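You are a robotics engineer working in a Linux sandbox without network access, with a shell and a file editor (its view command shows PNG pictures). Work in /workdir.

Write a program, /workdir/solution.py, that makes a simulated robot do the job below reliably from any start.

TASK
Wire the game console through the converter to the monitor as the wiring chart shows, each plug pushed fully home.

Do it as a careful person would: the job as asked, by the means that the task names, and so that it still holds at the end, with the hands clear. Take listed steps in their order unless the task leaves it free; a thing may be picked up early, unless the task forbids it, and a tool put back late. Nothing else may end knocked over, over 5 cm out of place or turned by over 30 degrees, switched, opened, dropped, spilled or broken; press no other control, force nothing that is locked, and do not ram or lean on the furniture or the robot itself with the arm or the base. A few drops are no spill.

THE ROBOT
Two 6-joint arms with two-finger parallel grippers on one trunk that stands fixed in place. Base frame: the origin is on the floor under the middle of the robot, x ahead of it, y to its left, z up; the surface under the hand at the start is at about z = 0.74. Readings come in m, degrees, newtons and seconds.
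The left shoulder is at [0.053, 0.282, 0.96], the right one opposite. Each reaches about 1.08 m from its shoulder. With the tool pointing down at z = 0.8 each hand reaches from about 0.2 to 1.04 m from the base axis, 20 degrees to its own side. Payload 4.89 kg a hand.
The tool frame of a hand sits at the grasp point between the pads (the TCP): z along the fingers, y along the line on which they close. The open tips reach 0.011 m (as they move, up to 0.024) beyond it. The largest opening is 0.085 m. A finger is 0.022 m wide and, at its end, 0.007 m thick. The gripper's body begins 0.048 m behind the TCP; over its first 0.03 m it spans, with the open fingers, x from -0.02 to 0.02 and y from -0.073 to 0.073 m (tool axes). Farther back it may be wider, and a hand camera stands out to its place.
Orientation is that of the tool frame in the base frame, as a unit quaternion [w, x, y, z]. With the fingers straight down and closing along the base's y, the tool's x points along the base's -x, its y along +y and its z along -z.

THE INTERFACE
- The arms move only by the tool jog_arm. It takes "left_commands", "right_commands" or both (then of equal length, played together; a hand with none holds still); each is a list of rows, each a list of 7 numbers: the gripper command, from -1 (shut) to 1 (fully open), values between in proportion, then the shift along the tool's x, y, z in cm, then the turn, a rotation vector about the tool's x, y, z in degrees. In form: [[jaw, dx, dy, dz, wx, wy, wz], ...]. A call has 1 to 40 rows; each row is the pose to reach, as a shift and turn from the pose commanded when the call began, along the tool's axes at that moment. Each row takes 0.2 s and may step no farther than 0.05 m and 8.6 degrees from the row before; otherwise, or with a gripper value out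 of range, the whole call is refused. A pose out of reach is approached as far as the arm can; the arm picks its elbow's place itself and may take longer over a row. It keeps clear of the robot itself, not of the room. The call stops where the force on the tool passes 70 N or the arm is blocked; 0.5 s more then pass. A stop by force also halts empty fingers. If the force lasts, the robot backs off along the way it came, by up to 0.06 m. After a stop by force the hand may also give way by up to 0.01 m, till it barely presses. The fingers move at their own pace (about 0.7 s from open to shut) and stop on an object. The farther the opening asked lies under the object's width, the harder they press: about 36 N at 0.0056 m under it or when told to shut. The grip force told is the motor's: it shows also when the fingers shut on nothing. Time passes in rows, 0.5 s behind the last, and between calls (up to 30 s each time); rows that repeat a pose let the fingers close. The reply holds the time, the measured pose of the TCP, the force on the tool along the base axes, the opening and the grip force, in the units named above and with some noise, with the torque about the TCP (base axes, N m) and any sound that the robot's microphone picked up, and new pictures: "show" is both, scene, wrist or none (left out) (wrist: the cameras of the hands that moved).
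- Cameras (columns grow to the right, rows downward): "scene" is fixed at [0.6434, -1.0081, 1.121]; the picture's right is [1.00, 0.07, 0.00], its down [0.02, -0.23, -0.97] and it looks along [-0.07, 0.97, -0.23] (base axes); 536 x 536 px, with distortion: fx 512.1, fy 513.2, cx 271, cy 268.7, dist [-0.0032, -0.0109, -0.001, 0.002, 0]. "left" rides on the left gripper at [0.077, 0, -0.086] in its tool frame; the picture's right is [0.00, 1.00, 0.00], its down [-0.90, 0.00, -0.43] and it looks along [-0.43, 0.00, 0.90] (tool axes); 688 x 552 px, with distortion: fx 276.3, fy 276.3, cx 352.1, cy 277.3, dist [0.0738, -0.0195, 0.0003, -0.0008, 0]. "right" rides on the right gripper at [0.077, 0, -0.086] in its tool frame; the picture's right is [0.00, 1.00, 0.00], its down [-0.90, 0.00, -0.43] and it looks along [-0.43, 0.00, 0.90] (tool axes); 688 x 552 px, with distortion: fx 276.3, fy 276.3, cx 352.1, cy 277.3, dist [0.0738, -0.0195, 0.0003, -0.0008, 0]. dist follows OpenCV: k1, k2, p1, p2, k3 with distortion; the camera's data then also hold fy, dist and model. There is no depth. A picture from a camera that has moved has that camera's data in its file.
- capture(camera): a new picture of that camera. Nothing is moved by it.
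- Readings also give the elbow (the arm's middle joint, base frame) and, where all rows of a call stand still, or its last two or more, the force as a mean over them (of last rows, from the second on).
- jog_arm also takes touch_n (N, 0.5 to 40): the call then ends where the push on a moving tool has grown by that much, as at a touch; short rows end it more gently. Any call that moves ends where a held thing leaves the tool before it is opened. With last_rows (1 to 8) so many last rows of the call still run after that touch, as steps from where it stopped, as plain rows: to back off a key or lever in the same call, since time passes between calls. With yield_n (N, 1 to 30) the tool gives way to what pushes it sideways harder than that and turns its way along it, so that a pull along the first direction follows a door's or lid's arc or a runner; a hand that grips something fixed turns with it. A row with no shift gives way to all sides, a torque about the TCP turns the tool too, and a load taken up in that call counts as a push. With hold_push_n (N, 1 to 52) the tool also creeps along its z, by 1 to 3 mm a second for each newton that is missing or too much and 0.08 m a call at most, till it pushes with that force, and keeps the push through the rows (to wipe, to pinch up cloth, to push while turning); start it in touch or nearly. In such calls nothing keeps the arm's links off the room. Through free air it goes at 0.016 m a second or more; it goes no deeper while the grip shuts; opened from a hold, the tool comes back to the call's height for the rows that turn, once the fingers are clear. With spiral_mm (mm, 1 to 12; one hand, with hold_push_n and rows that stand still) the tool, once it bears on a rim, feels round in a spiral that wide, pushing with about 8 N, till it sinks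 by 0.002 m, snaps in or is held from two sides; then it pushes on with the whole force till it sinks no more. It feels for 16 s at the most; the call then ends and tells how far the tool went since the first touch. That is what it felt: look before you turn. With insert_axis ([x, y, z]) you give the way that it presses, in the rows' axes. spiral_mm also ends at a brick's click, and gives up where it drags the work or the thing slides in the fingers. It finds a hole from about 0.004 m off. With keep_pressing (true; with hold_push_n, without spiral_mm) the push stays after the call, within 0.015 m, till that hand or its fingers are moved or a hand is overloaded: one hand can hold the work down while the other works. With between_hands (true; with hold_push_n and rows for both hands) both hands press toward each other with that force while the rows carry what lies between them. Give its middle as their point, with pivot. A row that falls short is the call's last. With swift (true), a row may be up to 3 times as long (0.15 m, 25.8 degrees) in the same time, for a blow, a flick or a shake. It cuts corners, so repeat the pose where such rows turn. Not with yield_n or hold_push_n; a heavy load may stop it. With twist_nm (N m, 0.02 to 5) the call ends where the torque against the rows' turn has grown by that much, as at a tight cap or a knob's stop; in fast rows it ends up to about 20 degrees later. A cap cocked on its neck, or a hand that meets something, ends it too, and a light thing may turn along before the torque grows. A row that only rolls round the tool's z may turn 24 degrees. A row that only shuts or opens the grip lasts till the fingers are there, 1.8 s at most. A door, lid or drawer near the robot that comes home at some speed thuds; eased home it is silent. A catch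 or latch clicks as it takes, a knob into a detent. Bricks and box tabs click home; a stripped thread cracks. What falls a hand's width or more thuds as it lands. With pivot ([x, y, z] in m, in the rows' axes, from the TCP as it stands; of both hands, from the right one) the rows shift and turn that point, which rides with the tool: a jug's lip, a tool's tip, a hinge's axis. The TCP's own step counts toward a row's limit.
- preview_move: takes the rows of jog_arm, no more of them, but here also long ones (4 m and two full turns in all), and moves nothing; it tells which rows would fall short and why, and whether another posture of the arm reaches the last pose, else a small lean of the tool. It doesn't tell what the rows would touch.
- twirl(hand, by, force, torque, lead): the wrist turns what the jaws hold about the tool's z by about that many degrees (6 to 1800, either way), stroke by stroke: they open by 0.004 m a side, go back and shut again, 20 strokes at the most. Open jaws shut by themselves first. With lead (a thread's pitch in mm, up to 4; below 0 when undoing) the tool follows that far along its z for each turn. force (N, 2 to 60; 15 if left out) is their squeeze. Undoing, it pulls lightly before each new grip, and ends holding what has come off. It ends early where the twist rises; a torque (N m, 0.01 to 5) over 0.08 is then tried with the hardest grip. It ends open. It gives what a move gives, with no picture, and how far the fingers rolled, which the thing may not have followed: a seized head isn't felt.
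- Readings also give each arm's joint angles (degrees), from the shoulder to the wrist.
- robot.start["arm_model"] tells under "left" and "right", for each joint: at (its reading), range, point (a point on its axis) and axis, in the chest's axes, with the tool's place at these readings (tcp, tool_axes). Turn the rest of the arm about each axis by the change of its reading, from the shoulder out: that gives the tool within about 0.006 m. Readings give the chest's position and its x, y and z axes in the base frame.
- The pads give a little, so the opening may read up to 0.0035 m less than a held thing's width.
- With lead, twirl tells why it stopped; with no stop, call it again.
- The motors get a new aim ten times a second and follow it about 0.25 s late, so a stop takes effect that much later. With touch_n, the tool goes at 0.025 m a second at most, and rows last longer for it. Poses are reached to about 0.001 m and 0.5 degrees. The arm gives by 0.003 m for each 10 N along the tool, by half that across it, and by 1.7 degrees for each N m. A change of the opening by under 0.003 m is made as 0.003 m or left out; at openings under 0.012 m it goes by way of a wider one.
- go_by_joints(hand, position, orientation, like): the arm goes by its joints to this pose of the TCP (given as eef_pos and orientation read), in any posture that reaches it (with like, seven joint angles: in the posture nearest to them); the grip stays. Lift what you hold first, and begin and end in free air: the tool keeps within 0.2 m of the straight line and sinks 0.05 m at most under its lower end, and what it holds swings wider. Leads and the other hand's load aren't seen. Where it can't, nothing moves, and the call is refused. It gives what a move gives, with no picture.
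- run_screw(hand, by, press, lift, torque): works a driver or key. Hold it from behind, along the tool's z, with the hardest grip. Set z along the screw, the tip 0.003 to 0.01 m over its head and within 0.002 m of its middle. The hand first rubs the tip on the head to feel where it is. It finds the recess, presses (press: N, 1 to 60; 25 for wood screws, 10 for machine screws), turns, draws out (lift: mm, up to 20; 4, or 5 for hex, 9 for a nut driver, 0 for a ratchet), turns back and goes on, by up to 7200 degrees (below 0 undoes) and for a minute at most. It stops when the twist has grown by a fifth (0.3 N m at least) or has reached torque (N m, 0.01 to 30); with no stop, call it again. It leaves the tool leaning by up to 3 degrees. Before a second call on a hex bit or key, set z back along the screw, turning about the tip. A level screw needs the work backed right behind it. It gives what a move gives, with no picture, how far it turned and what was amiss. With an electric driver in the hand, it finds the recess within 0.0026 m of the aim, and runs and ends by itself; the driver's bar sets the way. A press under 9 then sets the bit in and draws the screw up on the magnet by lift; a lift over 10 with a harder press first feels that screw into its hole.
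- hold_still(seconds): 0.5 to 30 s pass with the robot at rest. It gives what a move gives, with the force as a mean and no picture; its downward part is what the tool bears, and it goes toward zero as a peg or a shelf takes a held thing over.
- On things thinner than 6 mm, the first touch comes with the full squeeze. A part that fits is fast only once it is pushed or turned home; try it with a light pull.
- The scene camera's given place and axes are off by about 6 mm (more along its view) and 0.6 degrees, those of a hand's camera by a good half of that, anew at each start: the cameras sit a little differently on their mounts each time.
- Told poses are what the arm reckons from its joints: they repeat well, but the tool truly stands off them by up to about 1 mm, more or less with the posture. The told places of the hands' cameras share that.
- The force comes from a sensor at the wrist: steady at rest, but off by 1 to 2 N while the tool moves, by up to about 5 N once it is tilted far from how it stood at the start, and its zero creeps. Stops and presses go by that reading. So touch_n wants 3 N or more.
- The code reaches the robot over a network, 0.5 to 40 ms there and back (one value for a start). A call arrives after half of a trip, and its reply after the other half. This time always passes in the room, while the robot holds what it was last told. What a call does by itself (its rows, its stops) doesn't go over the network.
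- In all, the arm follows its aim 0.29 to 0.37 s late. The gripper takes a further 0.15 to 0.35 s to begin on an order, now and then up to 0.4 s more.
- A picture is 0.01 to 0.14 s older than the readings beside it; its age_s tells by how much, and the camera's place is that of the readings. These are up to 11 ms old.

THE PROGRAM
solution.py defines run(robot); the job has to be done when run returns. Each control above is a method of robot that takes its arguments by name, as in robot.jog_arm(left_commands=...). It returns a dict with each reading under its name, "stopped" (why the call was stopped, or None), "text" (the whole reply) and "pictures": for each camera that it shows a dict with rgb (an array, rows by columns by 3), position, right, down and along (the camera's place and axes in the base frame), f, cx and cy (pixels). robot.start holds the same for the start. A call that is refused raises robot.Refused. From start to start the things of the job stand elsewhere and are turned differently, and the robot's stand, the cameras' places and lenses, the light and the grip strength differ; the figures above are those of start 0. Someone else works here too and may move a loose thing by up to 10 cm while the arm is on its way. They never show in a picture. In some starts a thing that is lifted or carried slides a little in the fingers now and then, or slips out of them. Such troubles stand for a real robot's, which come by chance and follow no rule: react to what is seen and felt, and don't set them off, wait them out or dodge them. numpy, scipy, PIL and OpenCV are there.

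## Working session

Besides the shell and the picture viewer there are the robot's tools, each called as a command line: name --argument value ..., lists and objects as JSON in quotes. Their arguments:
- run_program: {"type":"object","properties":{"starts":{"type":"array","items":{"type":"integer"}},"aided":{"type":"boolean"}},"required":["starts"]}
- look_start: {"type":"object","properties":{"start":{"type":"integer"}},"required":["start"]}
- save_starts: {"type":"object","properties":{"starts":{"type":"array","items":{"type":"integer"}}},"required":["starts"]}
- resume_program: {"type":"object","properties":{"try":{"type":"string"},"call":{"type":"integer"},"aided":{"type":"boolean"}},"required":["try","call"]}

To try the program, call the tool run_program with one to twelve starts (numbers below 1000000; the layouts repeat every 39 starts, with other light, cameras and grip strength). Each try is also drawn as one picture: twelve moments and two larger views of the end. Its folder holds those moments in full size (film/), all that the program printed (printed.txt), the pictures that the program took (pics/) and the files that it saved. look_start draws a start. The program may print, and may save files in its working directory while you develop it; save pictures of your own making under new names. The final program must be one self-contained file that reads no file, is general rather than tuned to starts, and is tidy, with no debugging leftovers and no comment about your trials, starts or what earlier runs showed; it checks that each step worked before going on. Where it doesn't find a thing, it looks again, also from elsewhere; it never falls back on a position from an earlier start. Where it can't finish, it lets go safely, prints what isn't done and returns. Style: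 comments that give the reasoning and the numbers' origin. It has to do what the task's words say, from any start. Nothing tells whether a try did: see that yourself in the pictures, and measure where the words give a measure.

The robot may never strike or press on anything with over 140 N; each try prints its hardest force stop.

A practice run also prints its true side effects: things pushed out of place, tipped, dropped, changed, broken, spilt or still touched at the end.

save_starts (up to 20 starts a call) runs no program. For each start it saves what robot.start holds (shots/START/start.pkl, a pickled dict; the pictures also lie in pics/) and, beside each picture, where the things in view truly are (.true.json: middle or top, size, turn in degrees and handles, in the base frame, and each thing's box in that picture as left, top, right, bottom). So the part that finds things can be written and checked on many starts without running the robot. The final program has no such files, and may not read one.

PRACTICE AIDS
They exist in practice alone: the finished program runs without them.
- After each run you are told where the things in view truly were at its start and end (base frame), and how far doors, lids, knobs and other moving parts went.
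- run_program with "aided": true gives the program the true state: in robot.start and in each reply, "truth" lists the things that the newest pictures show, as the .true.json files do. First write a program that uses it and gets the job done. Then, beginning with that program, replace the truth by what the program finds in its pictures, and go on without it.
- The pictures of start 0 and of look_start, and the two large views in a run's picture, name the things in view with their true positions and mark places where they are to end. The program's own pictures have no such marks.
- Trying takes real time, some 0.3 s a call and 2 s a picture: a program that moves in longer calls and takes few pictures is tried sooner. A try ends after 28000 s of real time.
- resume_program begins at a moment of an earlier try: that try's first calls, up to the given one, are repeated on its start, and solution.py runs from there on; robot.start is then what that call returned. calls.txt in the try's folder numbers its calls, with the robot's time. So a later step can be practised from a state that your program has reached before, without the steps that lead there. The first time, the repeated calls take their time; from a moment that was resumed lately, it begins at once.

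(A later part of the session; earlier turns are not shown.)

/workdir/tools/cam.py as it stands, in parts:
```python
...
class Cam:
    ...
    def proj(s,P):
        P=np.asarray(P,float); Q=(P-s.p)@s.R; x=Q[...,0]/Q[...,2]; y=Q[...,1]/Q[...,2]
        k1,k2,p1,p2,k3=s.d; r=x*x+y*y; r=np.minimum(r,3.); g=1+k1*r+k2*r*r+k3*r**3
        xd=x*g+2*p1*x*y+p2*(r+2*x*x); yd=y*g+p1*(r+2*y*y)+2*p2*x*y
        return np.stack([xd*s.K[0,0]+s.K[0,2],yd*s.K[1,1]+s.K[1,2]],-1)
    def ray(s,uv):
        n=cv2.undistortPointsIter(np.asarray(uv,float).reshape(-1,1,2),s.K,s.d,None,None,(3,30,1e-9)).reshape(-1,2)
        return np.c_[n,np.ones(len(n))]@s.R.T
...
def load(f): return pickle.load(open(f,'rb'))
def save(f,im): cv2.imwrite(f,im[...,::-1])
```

View /workdir/view/a.png

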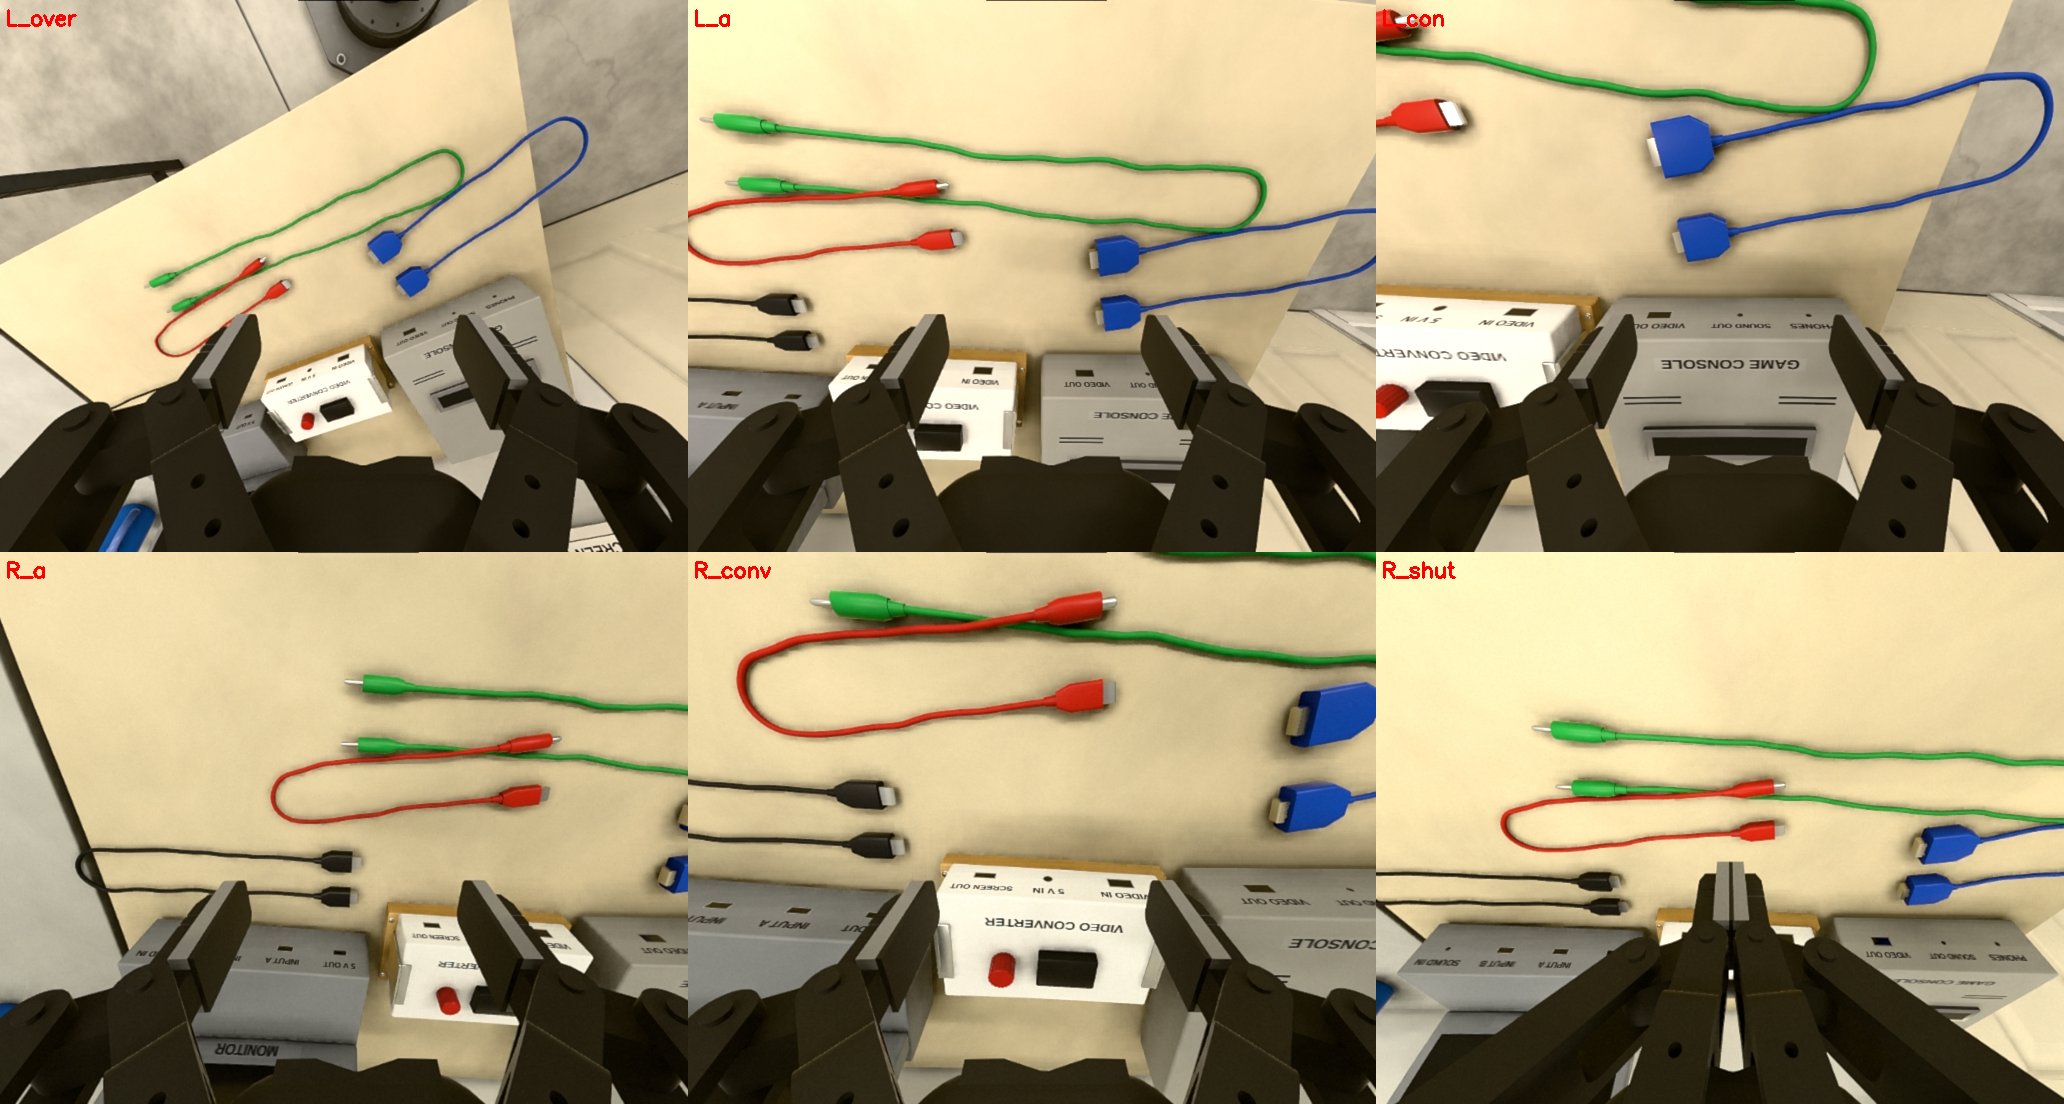

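View /workdir/view/b.png

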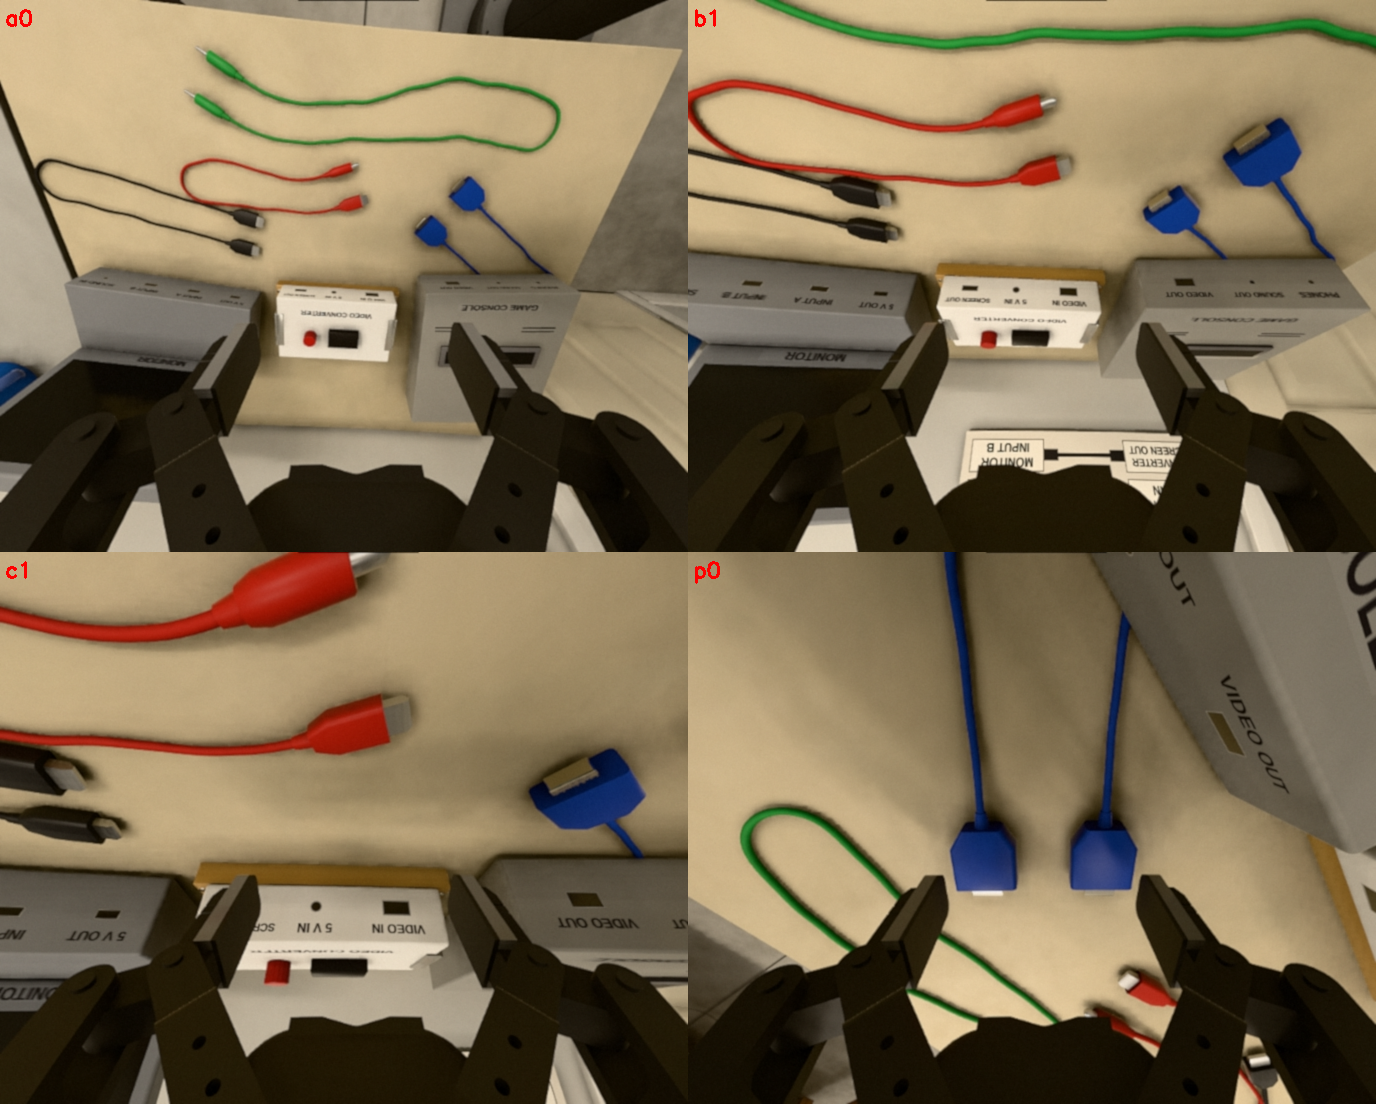

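```bash
cd /workdir; cat > tools/t1.py <<'E'
import sys; sys.path.insert(0,'tools')
from cam import *
from scipy.spatial.transform import Rotation as Rot
import glob
for s in (1,2,3):
  for f in sorted(glob.glob(f'runs/007_start{s}/R_*.pkl')):
    d=load(f); c=Cam(d['pic']); print(s,f[-10:],np.round(d['R'].T@(c.p-d['p'])*1000,2),np.round(Rot.from_matrix(d['R'].T@c.R).as_euler('zxy',degrees=True),2),d['w'])
print({k:v for k,v in d['pic'].items() if k!='rgb'})
d=load('shots/3/start.pkl'); print(d.keys()); print(d['arm_model']['right']); 
for s in range(0,39,4):
    d=load(f'shots/{s}/start.pkl'); print(d['chest position'],d['chest axes'],d['right_grip_width'],d['left_grip_width'])
im=load('runs/007_start3/L_a.pkl')['pic']['rgb'][290:]
im=((im/255.)**0.55*255).astype(np.uint8)
save('view/a.png',cv2.resize(im,None,fx=2.6,fy=2.6,interpolation=cv2.INTER_CUBIC))
from PIL import ImageFont, features
import PIL; print(PIL.__version__,features.check('freetype2'),ImageFont.load_default(20).getname())
E
python tools/t1.py
```

```text
1 t1/R_a.pkl [ 75.58   0.16 -86.32] [ 90.01   0.13 -25.49] 0.085
1 R_conv.pkl [ 7.579e+01 -1.000e-02 -8.616e+01] [ 8.997e+01  8.000e-02 -2.554e+01] 0.085
1 R_shut.pkl [ 7.539e+01 -6.000e-02 -8.614e+01] [ 9.006e+01  4.000e-02 -2.542e+01] 0.0
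1 R_turn.pkl [ 75.87   0.55 -86.3 ] [ 8.998e+01 -4.000e-02 -2.549e+01] 0.085
2 t2/R_a.pkl [ 76.87  -0.55 -86.06] [ 8.985e+01 -1.000e-02 -2.560e+01] 0.0851
2 R_conv.pkl [ 76.81  -0.48 -86.06] [ 8.991e+01  1.000e-02 -2.552e+01] 0.0851
2 R_shut.pkl [ 76.92  -0.63 -86.17] [ 89.94  -0.1  -25.57] 0.0
2 R_turn.pkl [ 76.29  -0.4  -86.45] [ 8.997e+01 -2.000e-02 -2.548e+01] 0.0851
3 t3/R_a.pkl [ 76.89  -1.11 -86.17] [ 90.02  -0.15 -25.53] 0.0853
3 R_conv.pkl [ 76.8   -0.56 -86.14] [ 90.    -0.09 -25.54] 0.0853
3 R_shut.pkl [ 76.94  -0.72 -86.41] [ 9.01e+01 -7.00e-02 -2.55e+01] 0.0
3 R_turn.pkl [ 76.05  -0.43 -86.31] [ 9.004e+01  3.000e-02 -2.540e+01] 0.0853
{'position': array([ 0.6908, -0.1217,  0.9562]), 'right': array([-0.0731,  0.9973,  0.0039]), 'down': array([0.901 , 0.0645, 0.429 ]), 'along': array([ 0.4276,  0.0348, -0.9033]), 'f': 276.3, 'cx': 352.1, 'cy': 277.3, 'fy': 276.3, 'dist': array([ 0.0738, -0.0195,  0.0003, -0.0008,  0.    ]), 'model': 'radial', 'age_s': 0.019}
dict_keys(['stopped', 'text', 't', 'left_eef_pos', 'left_orientation', 'left_force', 'left_wrist_torque', 'left_grip_width', 'left_grasp_force', 'left_joint angles', 'left_elbow', 'right_eef_pos', 'right_orientation', 'right_force', 'right_wrist_torque', 'right_grip_width', 'right_grasp_force', 'right_joint angles', 'right_elbow', 'chest position', 'chest axes', 'pictures', 'arm_model'])
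{'at': [14.34, 5.36, 0.0, 93.15, 98.42, 89.95, 14.22], 'range': [[-170.0, 170.0], [-95.0, 112.0], [0.0, 0.0], [2.0, 164.0], [-66.0, 273.0], [-170.0, 170.0], [-175.0, 175.0]], 'point': [[0.06, -0.42, 0.0], [0.0258, -0.2863, 0.0], [0.0258, -0.2863, 0.0], [0.0967, -0.4034, 0.4231], [0.4723, -0.3074, 0.3652], [0.4409, -0.1844, 0.3652], [0.5376, -0.1596, 0.265]], 'axis': [[0.0, 0.0, 1.0], [-0.2476, 0.9689, 0.0], [0.0, 0.0, 0.0], [-0.2476, 0.9689, 0.0], [0.2476, -0.9689, 0.0], [-0.9689, -0.2476, 0.0015], [-0.0016, 0.0005, -1.0]], 'slides': [False, False, False, False, False, False, False], 'tcp': [0.5374, -0.1595, 0.123], 'tool_axes': [[-1.0, -0.002, 0.0016], [-0.002, 1.0, 0.0005], [-0.0016, 0.0005, -1.0]]}
[0.0, 0.0001, 0.9599] [[1.0, 0.0, 0.0], [0.0, 1.0, 0.0], [0.0, 0.0, 1.0]] 0.0852 0.0852
[-0.0, 0.0001, 0.9599] [[1.0, 0.0, 0.0], [0.0, 1.0, 0.0], [0.0, 0.0, 1.0]] 0.0851 0.0851
[0.0, 0.0002, 0.9601] [[1.0, 0.0, 0.0], [0.0, 1.0, 0.0], [0.0, 0.0, 1.0]] 0.0851 0.0851
[-0.0001, -0.0, 0.9599] [[1.0, 0.0, 0.0], [0.0, 1.0, 0.0], [0.0, 0.0, 1.0]] 0.0852 0.0852
[-0.0002, -0.0001, 0.9601] [[1.0, 0.0, 0.0], [0.0, 1.0, 0.0], [0.0, 0.0, 1.0]] 0.0852 0.0852
[0.0, 0.0, 0.9601] [[1.0, 0.0, 0.0], [0.0, 1.0, 0.0], [0.0, 0.0, 1.0]] 0.0853 0.0853
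[0.0001, -0.0001, 0.96] [[1.0, 0.0, 0.0], [0.0, 1.0, 0.0], [0.0, 0.0, 1.0]] 0.0851 0.0851
[-0.0001, -0.0, 0.96] [[1.0, 0.0, 0.0], [0.0, 1.0, 0.0], [0.0, 0.0, 1.0]] 0.0851 0.0851
[-0.0002, -0.0, 0.96] [[1.0, 0.0, 0.0], [0.0, 1.0, 0.0], [0.0, 0.0, 1.0]] 0.0851 0.0851
[-0.0001, 0.0002, 0.9599] [[1.0, 0.0, 0.0], [0.0, 1.0, 0.0], [0.0, 0.0, 1.0]] 0.0852 0.0852
12.3.0 True ('Aileron', 'Regular')
```

View /workdir/view/a.png

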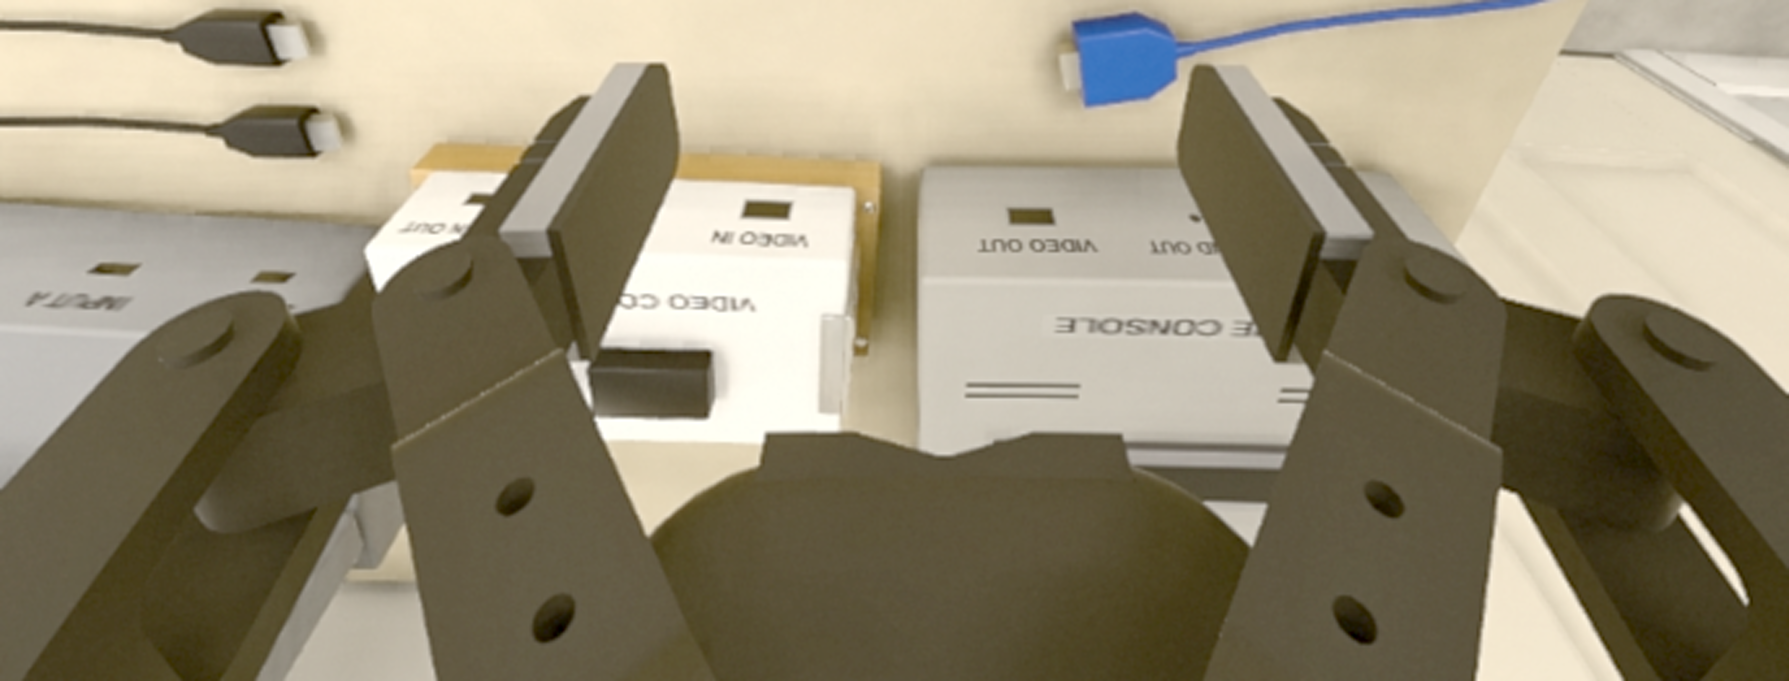

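```bash
mkdir -p /workdir/src; cd /workdir; cat > tools/fit_outline.py <<'E'
import sys; sys.path.insert(0,'tools')
from cam import *
import glob
from scipy.spatial.transform import Rotation as Rot
from scipy.optimize import least_squares
from scipy.ndimage import map_coordinates, gaussian_filter
def q2R(q): return Rot.from_quat([q[1],q[2],q[3],q[0]]).as_matrix()
a=np.radians(25.48); R0=np.array([[0,1,0],[-np.cos(a),0,-np.sin(a)],[-np.sin(a),0,np.cos(a)]]).T; P0=np.array([76.8,0,-86.2])
d=load('runs/007_start3/L_a.pkl'); C=Cam(d['pic'])
def setc(x): C.p=P0+x[:3]; C.R=R0@Rot.from_rotvec(x[3:6],degrees=True).as_matrix()
def bp(u,v,ax,val):
    d=C.ray([(u+.5)/2.6-.5,(v+.5)/2.6+290-.5])[0]; t=(val-C.p[ax])/d[ax]; return C.p+t*d
setc(np.zeros(6))
# right-hand side of the picture (y>0); bright side is to the left of the direction in the picture
S=[((1243,66),(1200,65),0,11,(620,63),(660,63)),
 ((1189,78),(1178,145),1,42.5,(669,78),(679,145)),
 ((1183,170),(1272,352),0,-11,(674,170),(592,352)),
 ((1320,365),(1212,672),0,17.5,(566,362),(712,672)),
 ((1118,436),(1038,435),2,-50,(770,434),(850,433)),
 ((1025,437),(955,455),2,-50,(862,435),(935,455)),
 ((1235,532),(1180,486),0,25,(665,525),(715,483)),
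 ((1780,490),(1705,405),0,19.5,(10,482),(80,405)),
 ((1570,312),(1512,299),0,7,(300,312),(345,300)),
 ((1335,145),(1300,110),0,7,(530,145),(562,110))]
M=[]
for a1,a2,ax,val,b1,b2 in S:
    if ax==1: A=[bp(*a1,1,val),bp(*a2,1,val)]; B=[bp(*b1,1,-val),bp(*b2,1,-val)]
    else: A=[bp(*a1,ax,val),bp(*a2,ax,val)]; B=[bp(*b1,ax,val),bp(*b2,ax,val)]
    M.append((np.array(A)+np.array(B)*[1,-1,1])/2)
M=np.array(M); print(np.round(M,1))
np.save('view/M0.npy',M)
im=cv2.resize(((d['pic']['rgb']/255.)**0.55*255).astype(np.uint8),None,fx=2.5,fy=2.5,interpolation=cv2.INTER_CUBIC)
for m in M:
  for s in(1,-1):
    uv=(C.proj(m*[1,s,1])+.5)*2.5-.5; cv2.line(im,tuple(uv[0].astype(int)),tuple(uv[1].astype(int)),(255,0,0),1)
save('view/a.png',im[750:])
E
python tools/fit_outline.py
```

```text
[[[ 11.   51.1  15. ]
  [ 11.   44.5  15. ]]

 [[  9.3  42.5  13.4]
  [ -3.9  42.5  12.9]]

 [[-11.   45.1  14.8]
  [-11.   44.9 -19.8]]

 [[ 17.5  33.  -42.3]
  [ 17.5  15.4 -62.7]]

 [[ 19.4  13.5 -50. ]
  [ 19.4   7.3 -50. ]]

 [[ 19.2   6.3 -50. ]
  [ 16.9   0.8 -50. ]]

 [[ 25.   17.8 -59. ]
  [ 25.   15.3 -56.6]]

 [[ 19.5  63.5 -52.4]
  [ 19.5  64.3 -46.3]]

 [[  7.   69.7 -27.6]
  [  7.   65.4 -26.1]]

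 [[  7.   59.   -0.1]
  [  7.   58.1   8.3]]]
```

View /workdir/view/a.png

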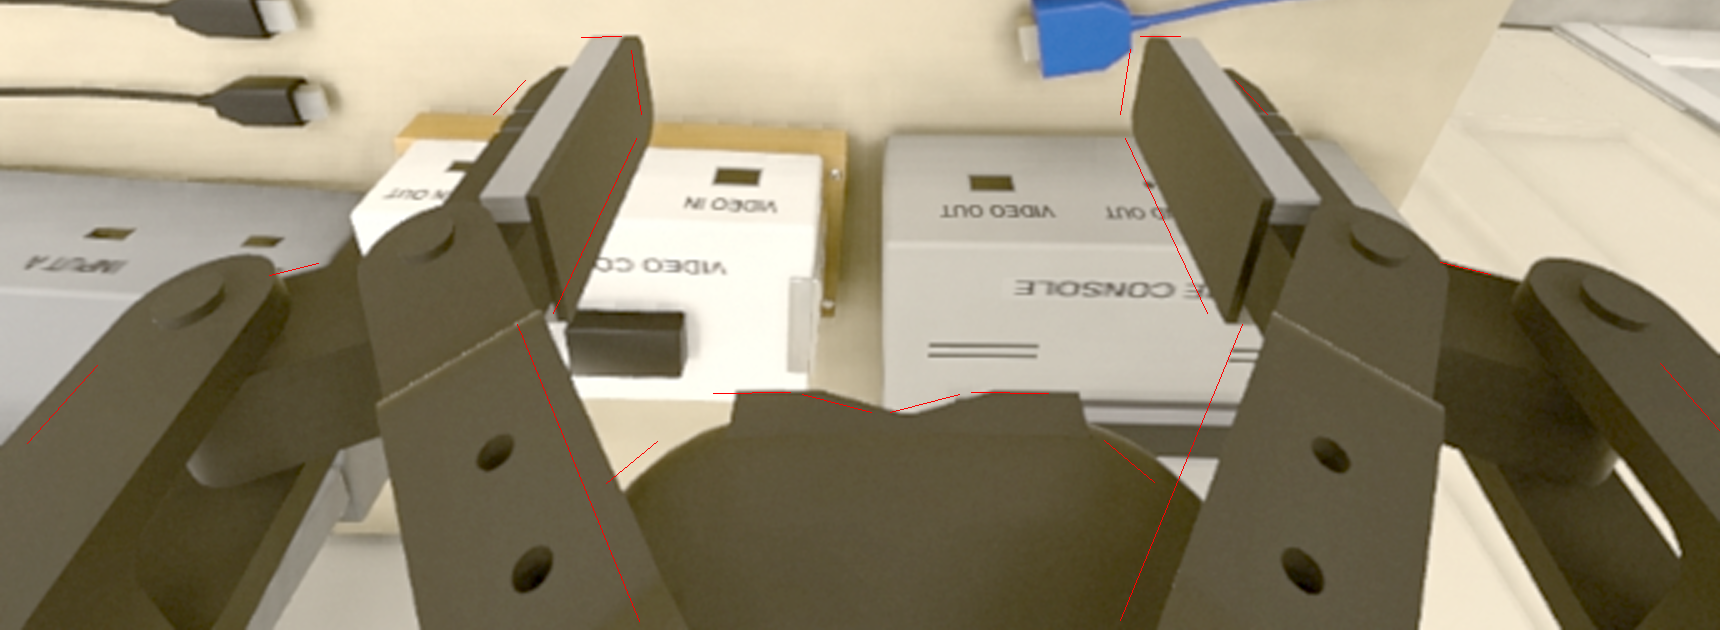

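```bash
cd /workdir; cat > tools/fit_outline2.py <<'E'
exec(open('tools/fit_outline.py').read().split('M=[]')[0])
M=np.load('view/M0.npy')
setc(np.array([0,-1.9,0,0,0,0])); M[7]=np.array([bp(75,413,0,19.5),bp(135,350,0,19.5)])*[1,-1,1]
M=M[:9]; M0=M.copy()
NP=[5,6,14,14,6,4,4,6,4]
def pts(M):
    P=[];T=[];I=[]
    for i,(m,n) in enumerate(zip(M,NP)):
        t=(np.arange(n)+.5)/n
        for s in(1,-1):
            P.append((m[0]+t[:,None]*(m[1]-m[0]))*[1,s,1]); T.append(np.tile((m[1]-m[0])*[1,s,1]*s*0.01,(n,1))); I+=[i]*n
    return np.vstack(P),np.vstack(T),np.array(I)
def pn(M):
    P,T,I=pts(M); uv=C.proj(P); t=C.proj(P+T)-uv; t/=np.linalg.norm(t,axis=1)[:,None]
    return uv,np.c_[-t[:,1],t[:,0]]
G=[]
for s in range(39):
    d=load(f'shots/{s}/start.pkl')
    for n in('left','right'):
        g=[d['pictures'][n]['rgb']]
        if 1<=s<=12: g+=[load(f)['pic']['rgb'] for f in sorted(glob.glob(f'runs/007_start{s}/{n[0].upper()}_*.pkl')) if 'shut' not in f]
        G.append([gaussian_filter(np.sqrt(i.mean(2)),0.7).astype(np.float32) for i in g])
def samp(g,uv): return map_coordinates(g,[uv[...,1],uv[...,0]],order=1,mode='nearest')
setc(np.zeros(6)); uv,N=pn(M)
def coarse(gs):
    P,T,I=pts(M); o=np.stack(np.meshgrid(*[np.arange(-7,7.1,.7)]*3),-1).reshape(-1,3)
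    setc(np.zeros(6)); uv=C.proj(P[None]-o[:,None]); sc=0
    for g in gs:
        g=gaussian_filter(g,1.2); sc=sc+np.clip(samp(g,uv+3*N)-samp(g,uv-3*N),-1,3).sum(1)
    return np.r_[o[np.argmax(sc)],0,0,0]
def edges(gs,x,M,reach):
    setc(x); uv,N=pn(M); k=np.arange(-reach-1,reach+1.01,.25); out=[]
    for g in gs:
        pr=samp(g**2,uv[:,None]+k[None,:,None]*N[:,None]); gr=pr[:,8:]-pr[:,:-8]; kk=k[4:-4]
        j=np.argmax(gr,1); r=np.arange(len(j)); mx=gr[r,j]; w=np.clip(gr-0.5*mx[:,None],0,None)*(abs(kk[None]-kk[j][:,None])<2); off=(w*kk).sum(1)/(w.sum(1)+1e-9)
        ok=(mx>18)&(j>0)&(j<len(kk)-1)&(uv[:,0]>4)&(uv[:,0]<683)&(uv[:,1]<547)
        out.append((uv+off[:,None]*N,ok))
    return out,N
def res(x,M,E,N):
    setc(x); uv=C.proj(pts(M)[0]); return np.concatenate([(((e-uv)*N).sum(1)-x[6])*ok/np.sqrt(len(E)) for e,ok in E])
def fit(gs,x,M):
    for reach in(4,2.5):
        E,N=edges(gs,x,M,reach)
        x=least_squares(lambda x:np.r_[res(x,M,E,N)/.3,x/[2,2,2,.3,.3,.3,.3]],x,loss='soft_l1').x
    return x,E,N
X=[np.r_[coarse(g),0] for g in G]; print(np.mean(X,0),np.std(X,0))
for it in range(8):
    F=[fit(g,x,M) for g,x in zip(G,X)]; X=np.array([f[0] for f in F])
    print(it,np.round(X.mean(0),2),np.round(X.std(0),2),'res',np.round(np.median(np.abs(np.concatenate([(lambda r:r[r!=0])(res(x,M,E,N)*np.sqrt(len(E))) for x,E,N in F]))),3))
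    Xc=X-X.mean(0)*[1,0,1,0,0,0,0]*0-X.mean(0)*[1,0,1,1,0,0,1]
    M=least_squares(lambda m:np.r_[np.concatenate([res(x,m.reshape(M.shape),E,N) for x,(_,E,N) in zip(Xc,F)])/.3,(m-M0.ravel())/.7],M.ravel(),loss='soft_l1').x.reshape(M.shape); X=Xc
print(np.round(M,2).tolist()); np.save('view/M1.npy',M); np.save('view/X1.npy',X)
I=pts(M)[2]
for i in range(len(M)):
    r=np.concatenate([(res(x,M,E,N).reshape(len(E),-1)*np.sqrt(len(E)))[:,I==i].ravel() for x,(_,E,N) in zip(X,F)]); print(i,np.round(np.mean(r!=0),2),np.round(np.percentile(abs(r[r!=0]),[50,90]),2))
# repeatability: single pictures vs all
for k in range(2,12):
    print(np.round(X[k],2),np.round(np.std([fit([g],X[k],M)[0] for g in G[k]],0),2))
E
time python tools/fit_outline2.py
```

```text
[ 3.32051282 -0.07179487  2.53974359  0.          0.          0.
  0.        ] [2.08630203 1.78144982 2.90160609 0.         0.         0.
 0.        ]
0 [ 1.98 -0.15  1.28  1.47  0.03  0.03  0.76] [1.93 1.65 3.08 0.69 0.25 0.26 0.45] res 0.335
1 [ 0.07 -0.2  -0.03 -0.04  0.04 -0.02 -0.24] [1.95 1.62 3.02 0.61 0.23 0.24 0.35] res 0.245
2 [-0.46 -0.23 -0.03  0.2   0.06 -0.02  0.19] [1.9  1.63 3.02 0.49 0.28 0.25 0.42] res 0.22
3 [ 0.11 -0.23  0.01 -0.06  0.07 -0.02 -0.07] [1.95 1.61 3.08 0.52 0.24 0.25 0.39] res 0.181
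4 [-0.06 -0.26  0.02  0.01  0.08 -0.05  0.04] [1.93 1.61 3.11 0.54 0.26 0.25 0.42] res 0.169
5 [-0.08 -0.25  0.02  0.02  0.07 -0.03  0.08] [1.91 1.61 3.09 0.49 0.26 0.25 0.42] res 0.203
6 [ 0.06 -0.25  0.01 -0.03  0.07 -0.04 -0.02] [1.95 1.6  3.11 0.55 0.26 0.24 0.45] res 0.146
7 [-0.01 -0.24  0.01 -0.    0.08 -0.02 -0.  ] [1.87 1.61 3.11 0.49 0.26 0.25 0.41] res 0.194
[[[5.31, 51.18, 15.03], [5.29, 44.51, 14.79]], [[9.28, 41.97, 8.99], [-3.97, 42.07, 9.37]], [[-11.87, 43.28, 14.77], [-8.3, 41.21, -19.72]], [[15.98, 34.8, -43.02], [17.23, 17.51, -63.33]], [[15.24, 13.59, -51.82], [15.23, 7.38, -51.81]], [[15.03, 6.49, -51.91], [14.78, 0.95, -53.27]], [[24.74, 17.72, -59.05], [23.28, 17.16, -56.23]], [[17.27, 67.72, -46.8], [17.54, 66.93, -42.42]], [[7.21, 69.94, -34.32], [7.85, 65.73, -34.18]]]
0 0.84 [0.18 0.65]
1 0.96 [0.14 0.4 ]
2 0.9 [0.2  0.94]
3 0.59 [0.18 0.64]
4 0.91 [0.14 0.41]
5 0.92 [0.18 0.59]
6 0.06 [1.09 1.97]
7 0.81 [0.25 0.71]
8 0.1 [0.29 1.54]
[-0.15 -0.97  0.13  0.64  0.26 -0.34  0.03] [0.07 0.1  0.04 0.05 0.05 0.02 0.02]
[-0.52 -1.5  -0.17  0.01  0.27  0.21  0.11] [0.05 0.07 0.03 0.04 0.02 0.01 0.03]
[ 2.11 -0.11 -2.36  0.62  0.11 -0.03  0.3 ] [0.06 0.04 0.06 0.06 0.03 0.01 0.01]
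[ 0.29 -0.35 -1.06  0.12 -0.02  0.24  0.32] [0.03 0.04 0.04 0.04 0.01 0.02 0.03]
[-2.46 -2.88 -1.96 -0.82  0.3  -0.3   0.11] [0.04 0.02 0.03 0.03 0.02 0.01 0.03]
[-1.29 -0.29  5.83 -0.8  -0.16  0.15 -1.11] [0.09 0.14 0.02 0.04 0.06 0.04 0.03]
[-1.71 -0.1   3.24  0.27 -0.42 -0.03 -0.19] [0.06 0.07 0.04 0.04 0.02 0.03 0.02]
[ 2.54  1.1   0.23  0.32 -0.   -0.    0.01] [0.12 0.21 0.01 0.06 0.07 0.08 0.06]
[-2.34 -0.28 -1.35 -0.46  0.08  0.67  0.21] [0.02 0.04 0.02 0.02 0.02 0.01 0.02]
[-2.28 -2.77  3.22 -0.45 -0.3   0.3  -0.51] [0.21 0.13 0.01 0.1  0.06 0.04 0.1 ]
real	4m20.216s
user	4m32.132s
sys	0m2.790s
```

```bash
cd /workdir; cat > tools/fit_outline3.py <<'E'
exec(open('tools/fit_outline2.py').read().split('X=[np.r_[coarse')[0])
M=np.load('view/M1.npy')[[0,1,2,3,4,5,7]]; X=np.load('view/X1.npy'); NP=[5,6,14,14,6,4,8]
import scipy.sparse as sp
M0=M.copy(); sig=np.ones_like(M)*5
M0[0,:,0]=11; sig[0,:,0]=.3; M0[1,:,1]=42.5; sig[1,:,1]=.15; M0[2,:,0]=-11; sig[2,:,0]=.3; M0[2,:,1]=42.5; sig[2,:,1]=.5
def tie(M): return np.array([M[0,0,2]-M[0,1,2],M[1,0,2]-M[1,1,2],M[2,0,1]-M[2,1,1],M[2,0,0]-M[2,1,0],M[3,0,0]-M[3,1,0],M[4,0,2]-M[4,1,2],M[4,0,0]-M[4,1,0],M[6,0,0]-M[6,1,0]])/.05
SG=np.array([2,1.7,3,.3,.3,.3,.3])
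for it in range(7):
    EN=[edges(g,x,M,4 if it<3 else 2) for g,x in zip(G,X)]
    for sub in range(2):
        n=len(X); m=M.size; H=np.zeros((7*n+m,)*2); b=np.zeros(7*n+m); allr=[]
        for k,(x,(E,N)) in enumerate(zip(X,EN)):
            r=res(x,M,E,N); allr.append(r*np.sqrt(len(E))); w=1/(1+(r*np.sqrt(len(E))/.3)**2)/.2**2
            J=np.stack([(res(x+1e-3*e,M,E,N)-r)/1e-3 for e in np.eye(7)]+[(res(x,M+1e-3*e.reshape(M.shape),E,N)-r)/1e-3 for e in np.eye(m)],1)
            ix=np.r_[7*k:7*k+7,7*n:7*n+m]; H[np.ix_(ix,ix)]+=J.T@(J*w[:,None]); b[ix]-=J.T@(w*r)
        d=np.r_[np.tile(SG,n),sig.ravel()]; H+=np.diag(1/d**2); b-=np.r_[X.ravel(),(M-M0).ravel()]/d**2
        t=tie(M); J=np.stack([(tie(M+e.reshape(M.shape))-t) for e in np.eye(m)],1); H[7*n:,7*n:]+=J.T@J; b[7*n:]-=J.T@t
        s=np.linalg.solve(H,b); X=X+s[:7*n].reshape(n,7); M=M+s[7*n:].reshape(M.shape)
    r=np.concatenate(allr); print(it,np.round(X.mean(0),2),np.round(X.std(0),2),np.round(np.percentile(abs(r[r!=0]),[50,90]),3),flush=True)
print(np.round(M,2).tolist()); np.save('view/M2.npy',M); np.save('view/X2.npy',X)
print(np.round(np.corrcoef(X.T),2))
I=pts(M)[2]
for i in range(len(M)):
    r=np.concatenate([(res(x,M,E,N).reshape(len(E),-1)*np.sqrt(len(E)))[:,I==i].ravel() for x,(E,N) in zip(X,EN)]); print(i,np.round(np.mean(r!=0),2),np.round(np.percentile(abs(r[r!=0]),[50,90]),2))
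ims=[]
for k in (2,7,30,51):
    setc(X[k]); im=cv2.resize(np.dstack([G[k][0]*16]*3).clip(0,255).astype(np.uint8),None,fx=1.5,fy=1.5)
    for m in M:
      for s in(1,-1):
        uv=(C.proj(m*[1,s,1])+.5)*1.5-.5; cv2.line(im,tuple(np.round(uv[0]).astype(int)),tuple(np.round(uv[1]).astype(int)),(255,0,0),1)
    ims.append(im[430:])
save('view/a.png',np.vstack([np.hstack(ims[:2]),np.hstack(ims[2:])]))
E
time python tools/fit_outline3.py
```

```text
0 [ 0.19 -0.26  0.05  0.01  0.08 -0.02  0.01] [2.07 1.73 3.54 0.5  0.25 0.24 0.34] [0.175 0.924]
1 [ 0.03 -0.23  0.01 -0.    0.07 -0.03 -0.  ] [2.21 1.71 3.44 0.27 0.17 0.23 0.17] [0.098 0.579]
2 [ 0.02 -0.29  0.04  0.    0.09 -0.04 -0.  ] [2.32 1.75 3.48 0.23 0.17 0.23 0.15] [0.153 0.951]
3 [-0.11 -0.26 -0.   -0.01  0.08 -0.04 -0.01] [2.34 1.73 3.5  0.2  0.16 0.23 0.13] [0.106 0.565]
4 [-0.02 -0.29  0.11  0.    0.1  -0.03 -0.01] [2.36 1.74 3.49 0.21 0.16 0.23 0.13] [0.114 0.48 ]
5 [ 0.03 -0.3   0.01  0.    0.1  -0.04 -0.  ] [2.35 1.73 3.43 0.22 0.16 0.24 0.13] [0.085 0.288]
6 [ 0.08 -0.31  0.05 -0.    0.1  -0.03 -0.01] [2.37 1.73 3.44 0.22 0.16 0.23 0.12] [0.088 0.381]
[[[10.59, 52.03, 7.4], [10.88, 44.17, 7.4]], [[7.14, 42.39, 10.22], [-4.52, 42.45, 10.22]], [[-10.73, 42.59, 13.62], [-10.79, 42.48, -16.97]], [[17.63, 27.65, -51.68], [17.66, 11.93, -70.03]], [[10.64, 13.0, -49.25], [10.64, 10.47, -49.24]], [[11.12, 8.12, -49.33], [11.25, 1.42, -51.2]], [[12.29, 73.98, -42.42], [12.29, 73.71, -40.97]]]
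[[ 1.    0.27 -0.41  0.01 -0.31  0.02  0.04]
 [ 0.27  1.   -0.13 -0.14  0.05  0.12  0.04]
 [-0.41 -0.13  1.    0.12  0.07 -0.13 -0.03]
 [ 0.01 -0.14  0.12  1.   -0.09 -0.11  0.22]
 [-0.31  0.05  0.07 -0.09  1.   -0.09  0.06]
 [ 0.02  0.12 -0.13 -0.11 -0.09  1.    0.11]
 [ 0.04  0.04 -0.03  0.22  0.06  0.11  1.  ]]
0 0.53 [0.15 0.61]
1 0.97 [0.07 0.2 ]
2 0.95 [0.07 0.22]
3 0.42 [0.17 0.36]
4 0.06 [0.79 1.72]
5 0.7 [0.07 0.24]
6 0.32 [0.26 0.55]
real	0m21.116s
user	0m26.245s
sys	0m0.670s
```

View /workdir/view/a.png

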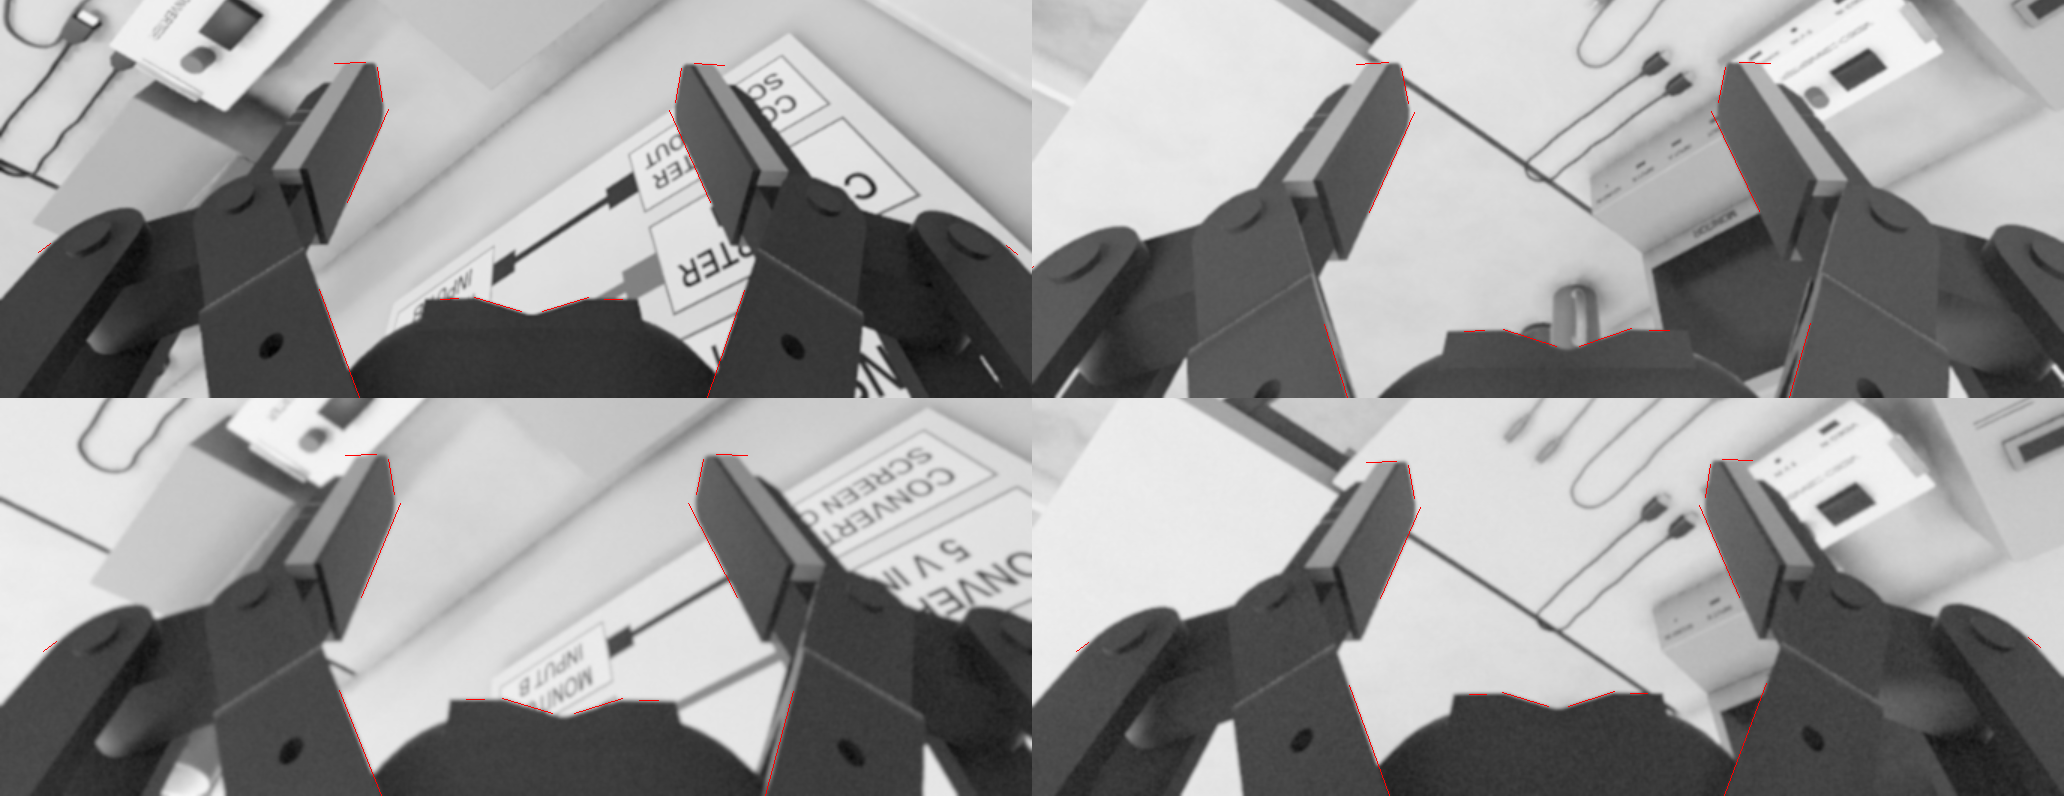

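```bash
cd /workdir; python - <<'E'
s=open('tools/fit_outline3.py').read()
s=s.replace("M=np.load('view/M1.npy')[[0,1,2,3,4,5,7]]; X=np.load('view/X1.npy'); NP=[5,6,14,14,6,4,8]",
"M=np.array([[[11,48,7.5],[11,43,7.5]],[[7,42.4,10.2],[-6,42.4,10.2]],[[-10.75,42.55,5],[-10.75,42.55,-22]],[[17.65,31,-47.8],[17.65,19,-61.8]],[[11.6,13.5,-49.5],[11.6,8.5,-49.5]],[[11.2,6.3,-49.85],[11.2,1.3,-51.2]]]); X=np.load('view/X2.npy'); NP=[5,6,14,14,6,5]")
s=s.replace(",M[6,0,0]-M[6,1,0]","")
s=s.replace("def tie","sig[[0,3,4,5],:,1]=.02; sig[1,:,0]=.02; sig[2,:,2]=.02; sig[0,:,0]=.05\ndef tie").replace("M2.npy',M","M3.npy',M").replace("X2.npy',X","X3.npy',X").replace("SG=np.array([2,1.7,3,.3,.3,.3,.3])","SG=np.array([2.3,1.7,3.4,.2,.2,.2,.2])").replace("range(7):","range(10):")
open('tools/fit_outline4.py','w').write(s)
E
python tools/fit_outline4.py
```

```text
0 [ 0.11 -0.31  0.02  0.    0.1  -0.05 -0.  ] [2.37 1.75 3.49 0.21 0.16 0.23 0.14] [0.082 0.346]
1 [ 0.13 -0.31 -0.01  0.    0.1  -0.05 -0.  ] [2.37 1.75 3.48 0.22 0.17 0.23 0.15] [0.074 0.288]
2 [ 0.11 -0.3  -0.01  0.    0.09 -0.05 -0.  ] [2.37 1.75 3.48 0.22 0.17 0.23 0.15] [0.075 0.285]
3 [ 0.14 -0.3  -0.01  0.01  0.09 -0.05 -0.  ] [2.37 1.75 3.47 0.23 0.17 0.23 0.16] [0.074 0.261]
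4 [ 0.14 -0.29 -0.01  0.01  0.09 -0.05 -0.  ] [2.37 1.75 3.47 0.24 0.17 0.23 0.17] [0.075 0.262]
5 [ 0.15 -0.29 -0.    0.01  0.09 -0.05 -0.  ] [2.37 1.75 3.47 0.24 0.17 0.24 0.17] [0.074 0.26 ]
6 [ 0.15 -0.29  0.    0.01  0.09 -0.05 -0.  ] [2.37 1.75 3.47 0.24 0.17 0.24 0.17] [0.075 0.26 ]
7 [ 0.15 -0.29  0.    0.01  0.09 -0.05 -0.  ] [2.37 1.75 3.47 0.24 0.17 0.24 0.17] [0.074 0.26 ]
8 [ 0.15 -0.29  0.    0.01  0.09 -0.05 -0.  ] [2.37 1.75 3.47 0.24 0.17 0.24 0.17] [0.074 0.26 ]
9 [ 0.15 -0.29  0.    0.01  0.09 -0.05 -0.  ] [2.37 1.75 3.47 0.24 0.17 0.24 0.17] [0.074 0.26 ]
[[[11.04, 48.0, 7.18], [10.94, 43.0, 7.14]], [[7.0, 42.44, 10.14], [-6.0, 42.43, 10.15]], [[-10.65, 42.53, 5.0], [-10.66, 42.51, -22.0]], [[17.35, 31.0, -47.73], [17.43, 19.0, -61.77]], [[11.0, 13.5, -49.36], [10.98, 8.5, -49.34]], [[10.95, 6.3, -49.72], [10.86, 1.3, -51.02]]]
[[ 1.    0.27 -0.4  -0.01 -0.34  0.02 -0.04]
 [ 0.27  1.   -0.14 -0.04 -0.03  0.12  0.03]
 [-0.4  -0.14  1.    0.03  0.09 -0.12  0.05]
 [-0.01 -0.04  0.03  1.    0.02 -0.11  0.51]
 [-0.34 -0.03  0.09  0.02  1.   -0.12  0.15]
 [ 0.02  0.12 -0.12 -0.11 -0.12  1.   -0.02]
 [-0.04  0.03  0.05  0.51  0.15 -0.02  1.  ]]
0 0.77 [0.13 0.66]
1 0.97 [0.08 0.24]
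2 0.91 [0.06 0.2 ]
3 0.73 [0.08 0.26]
4 0.91 [0.07 0.25]
5 0.93 [0.07 0.25]
```

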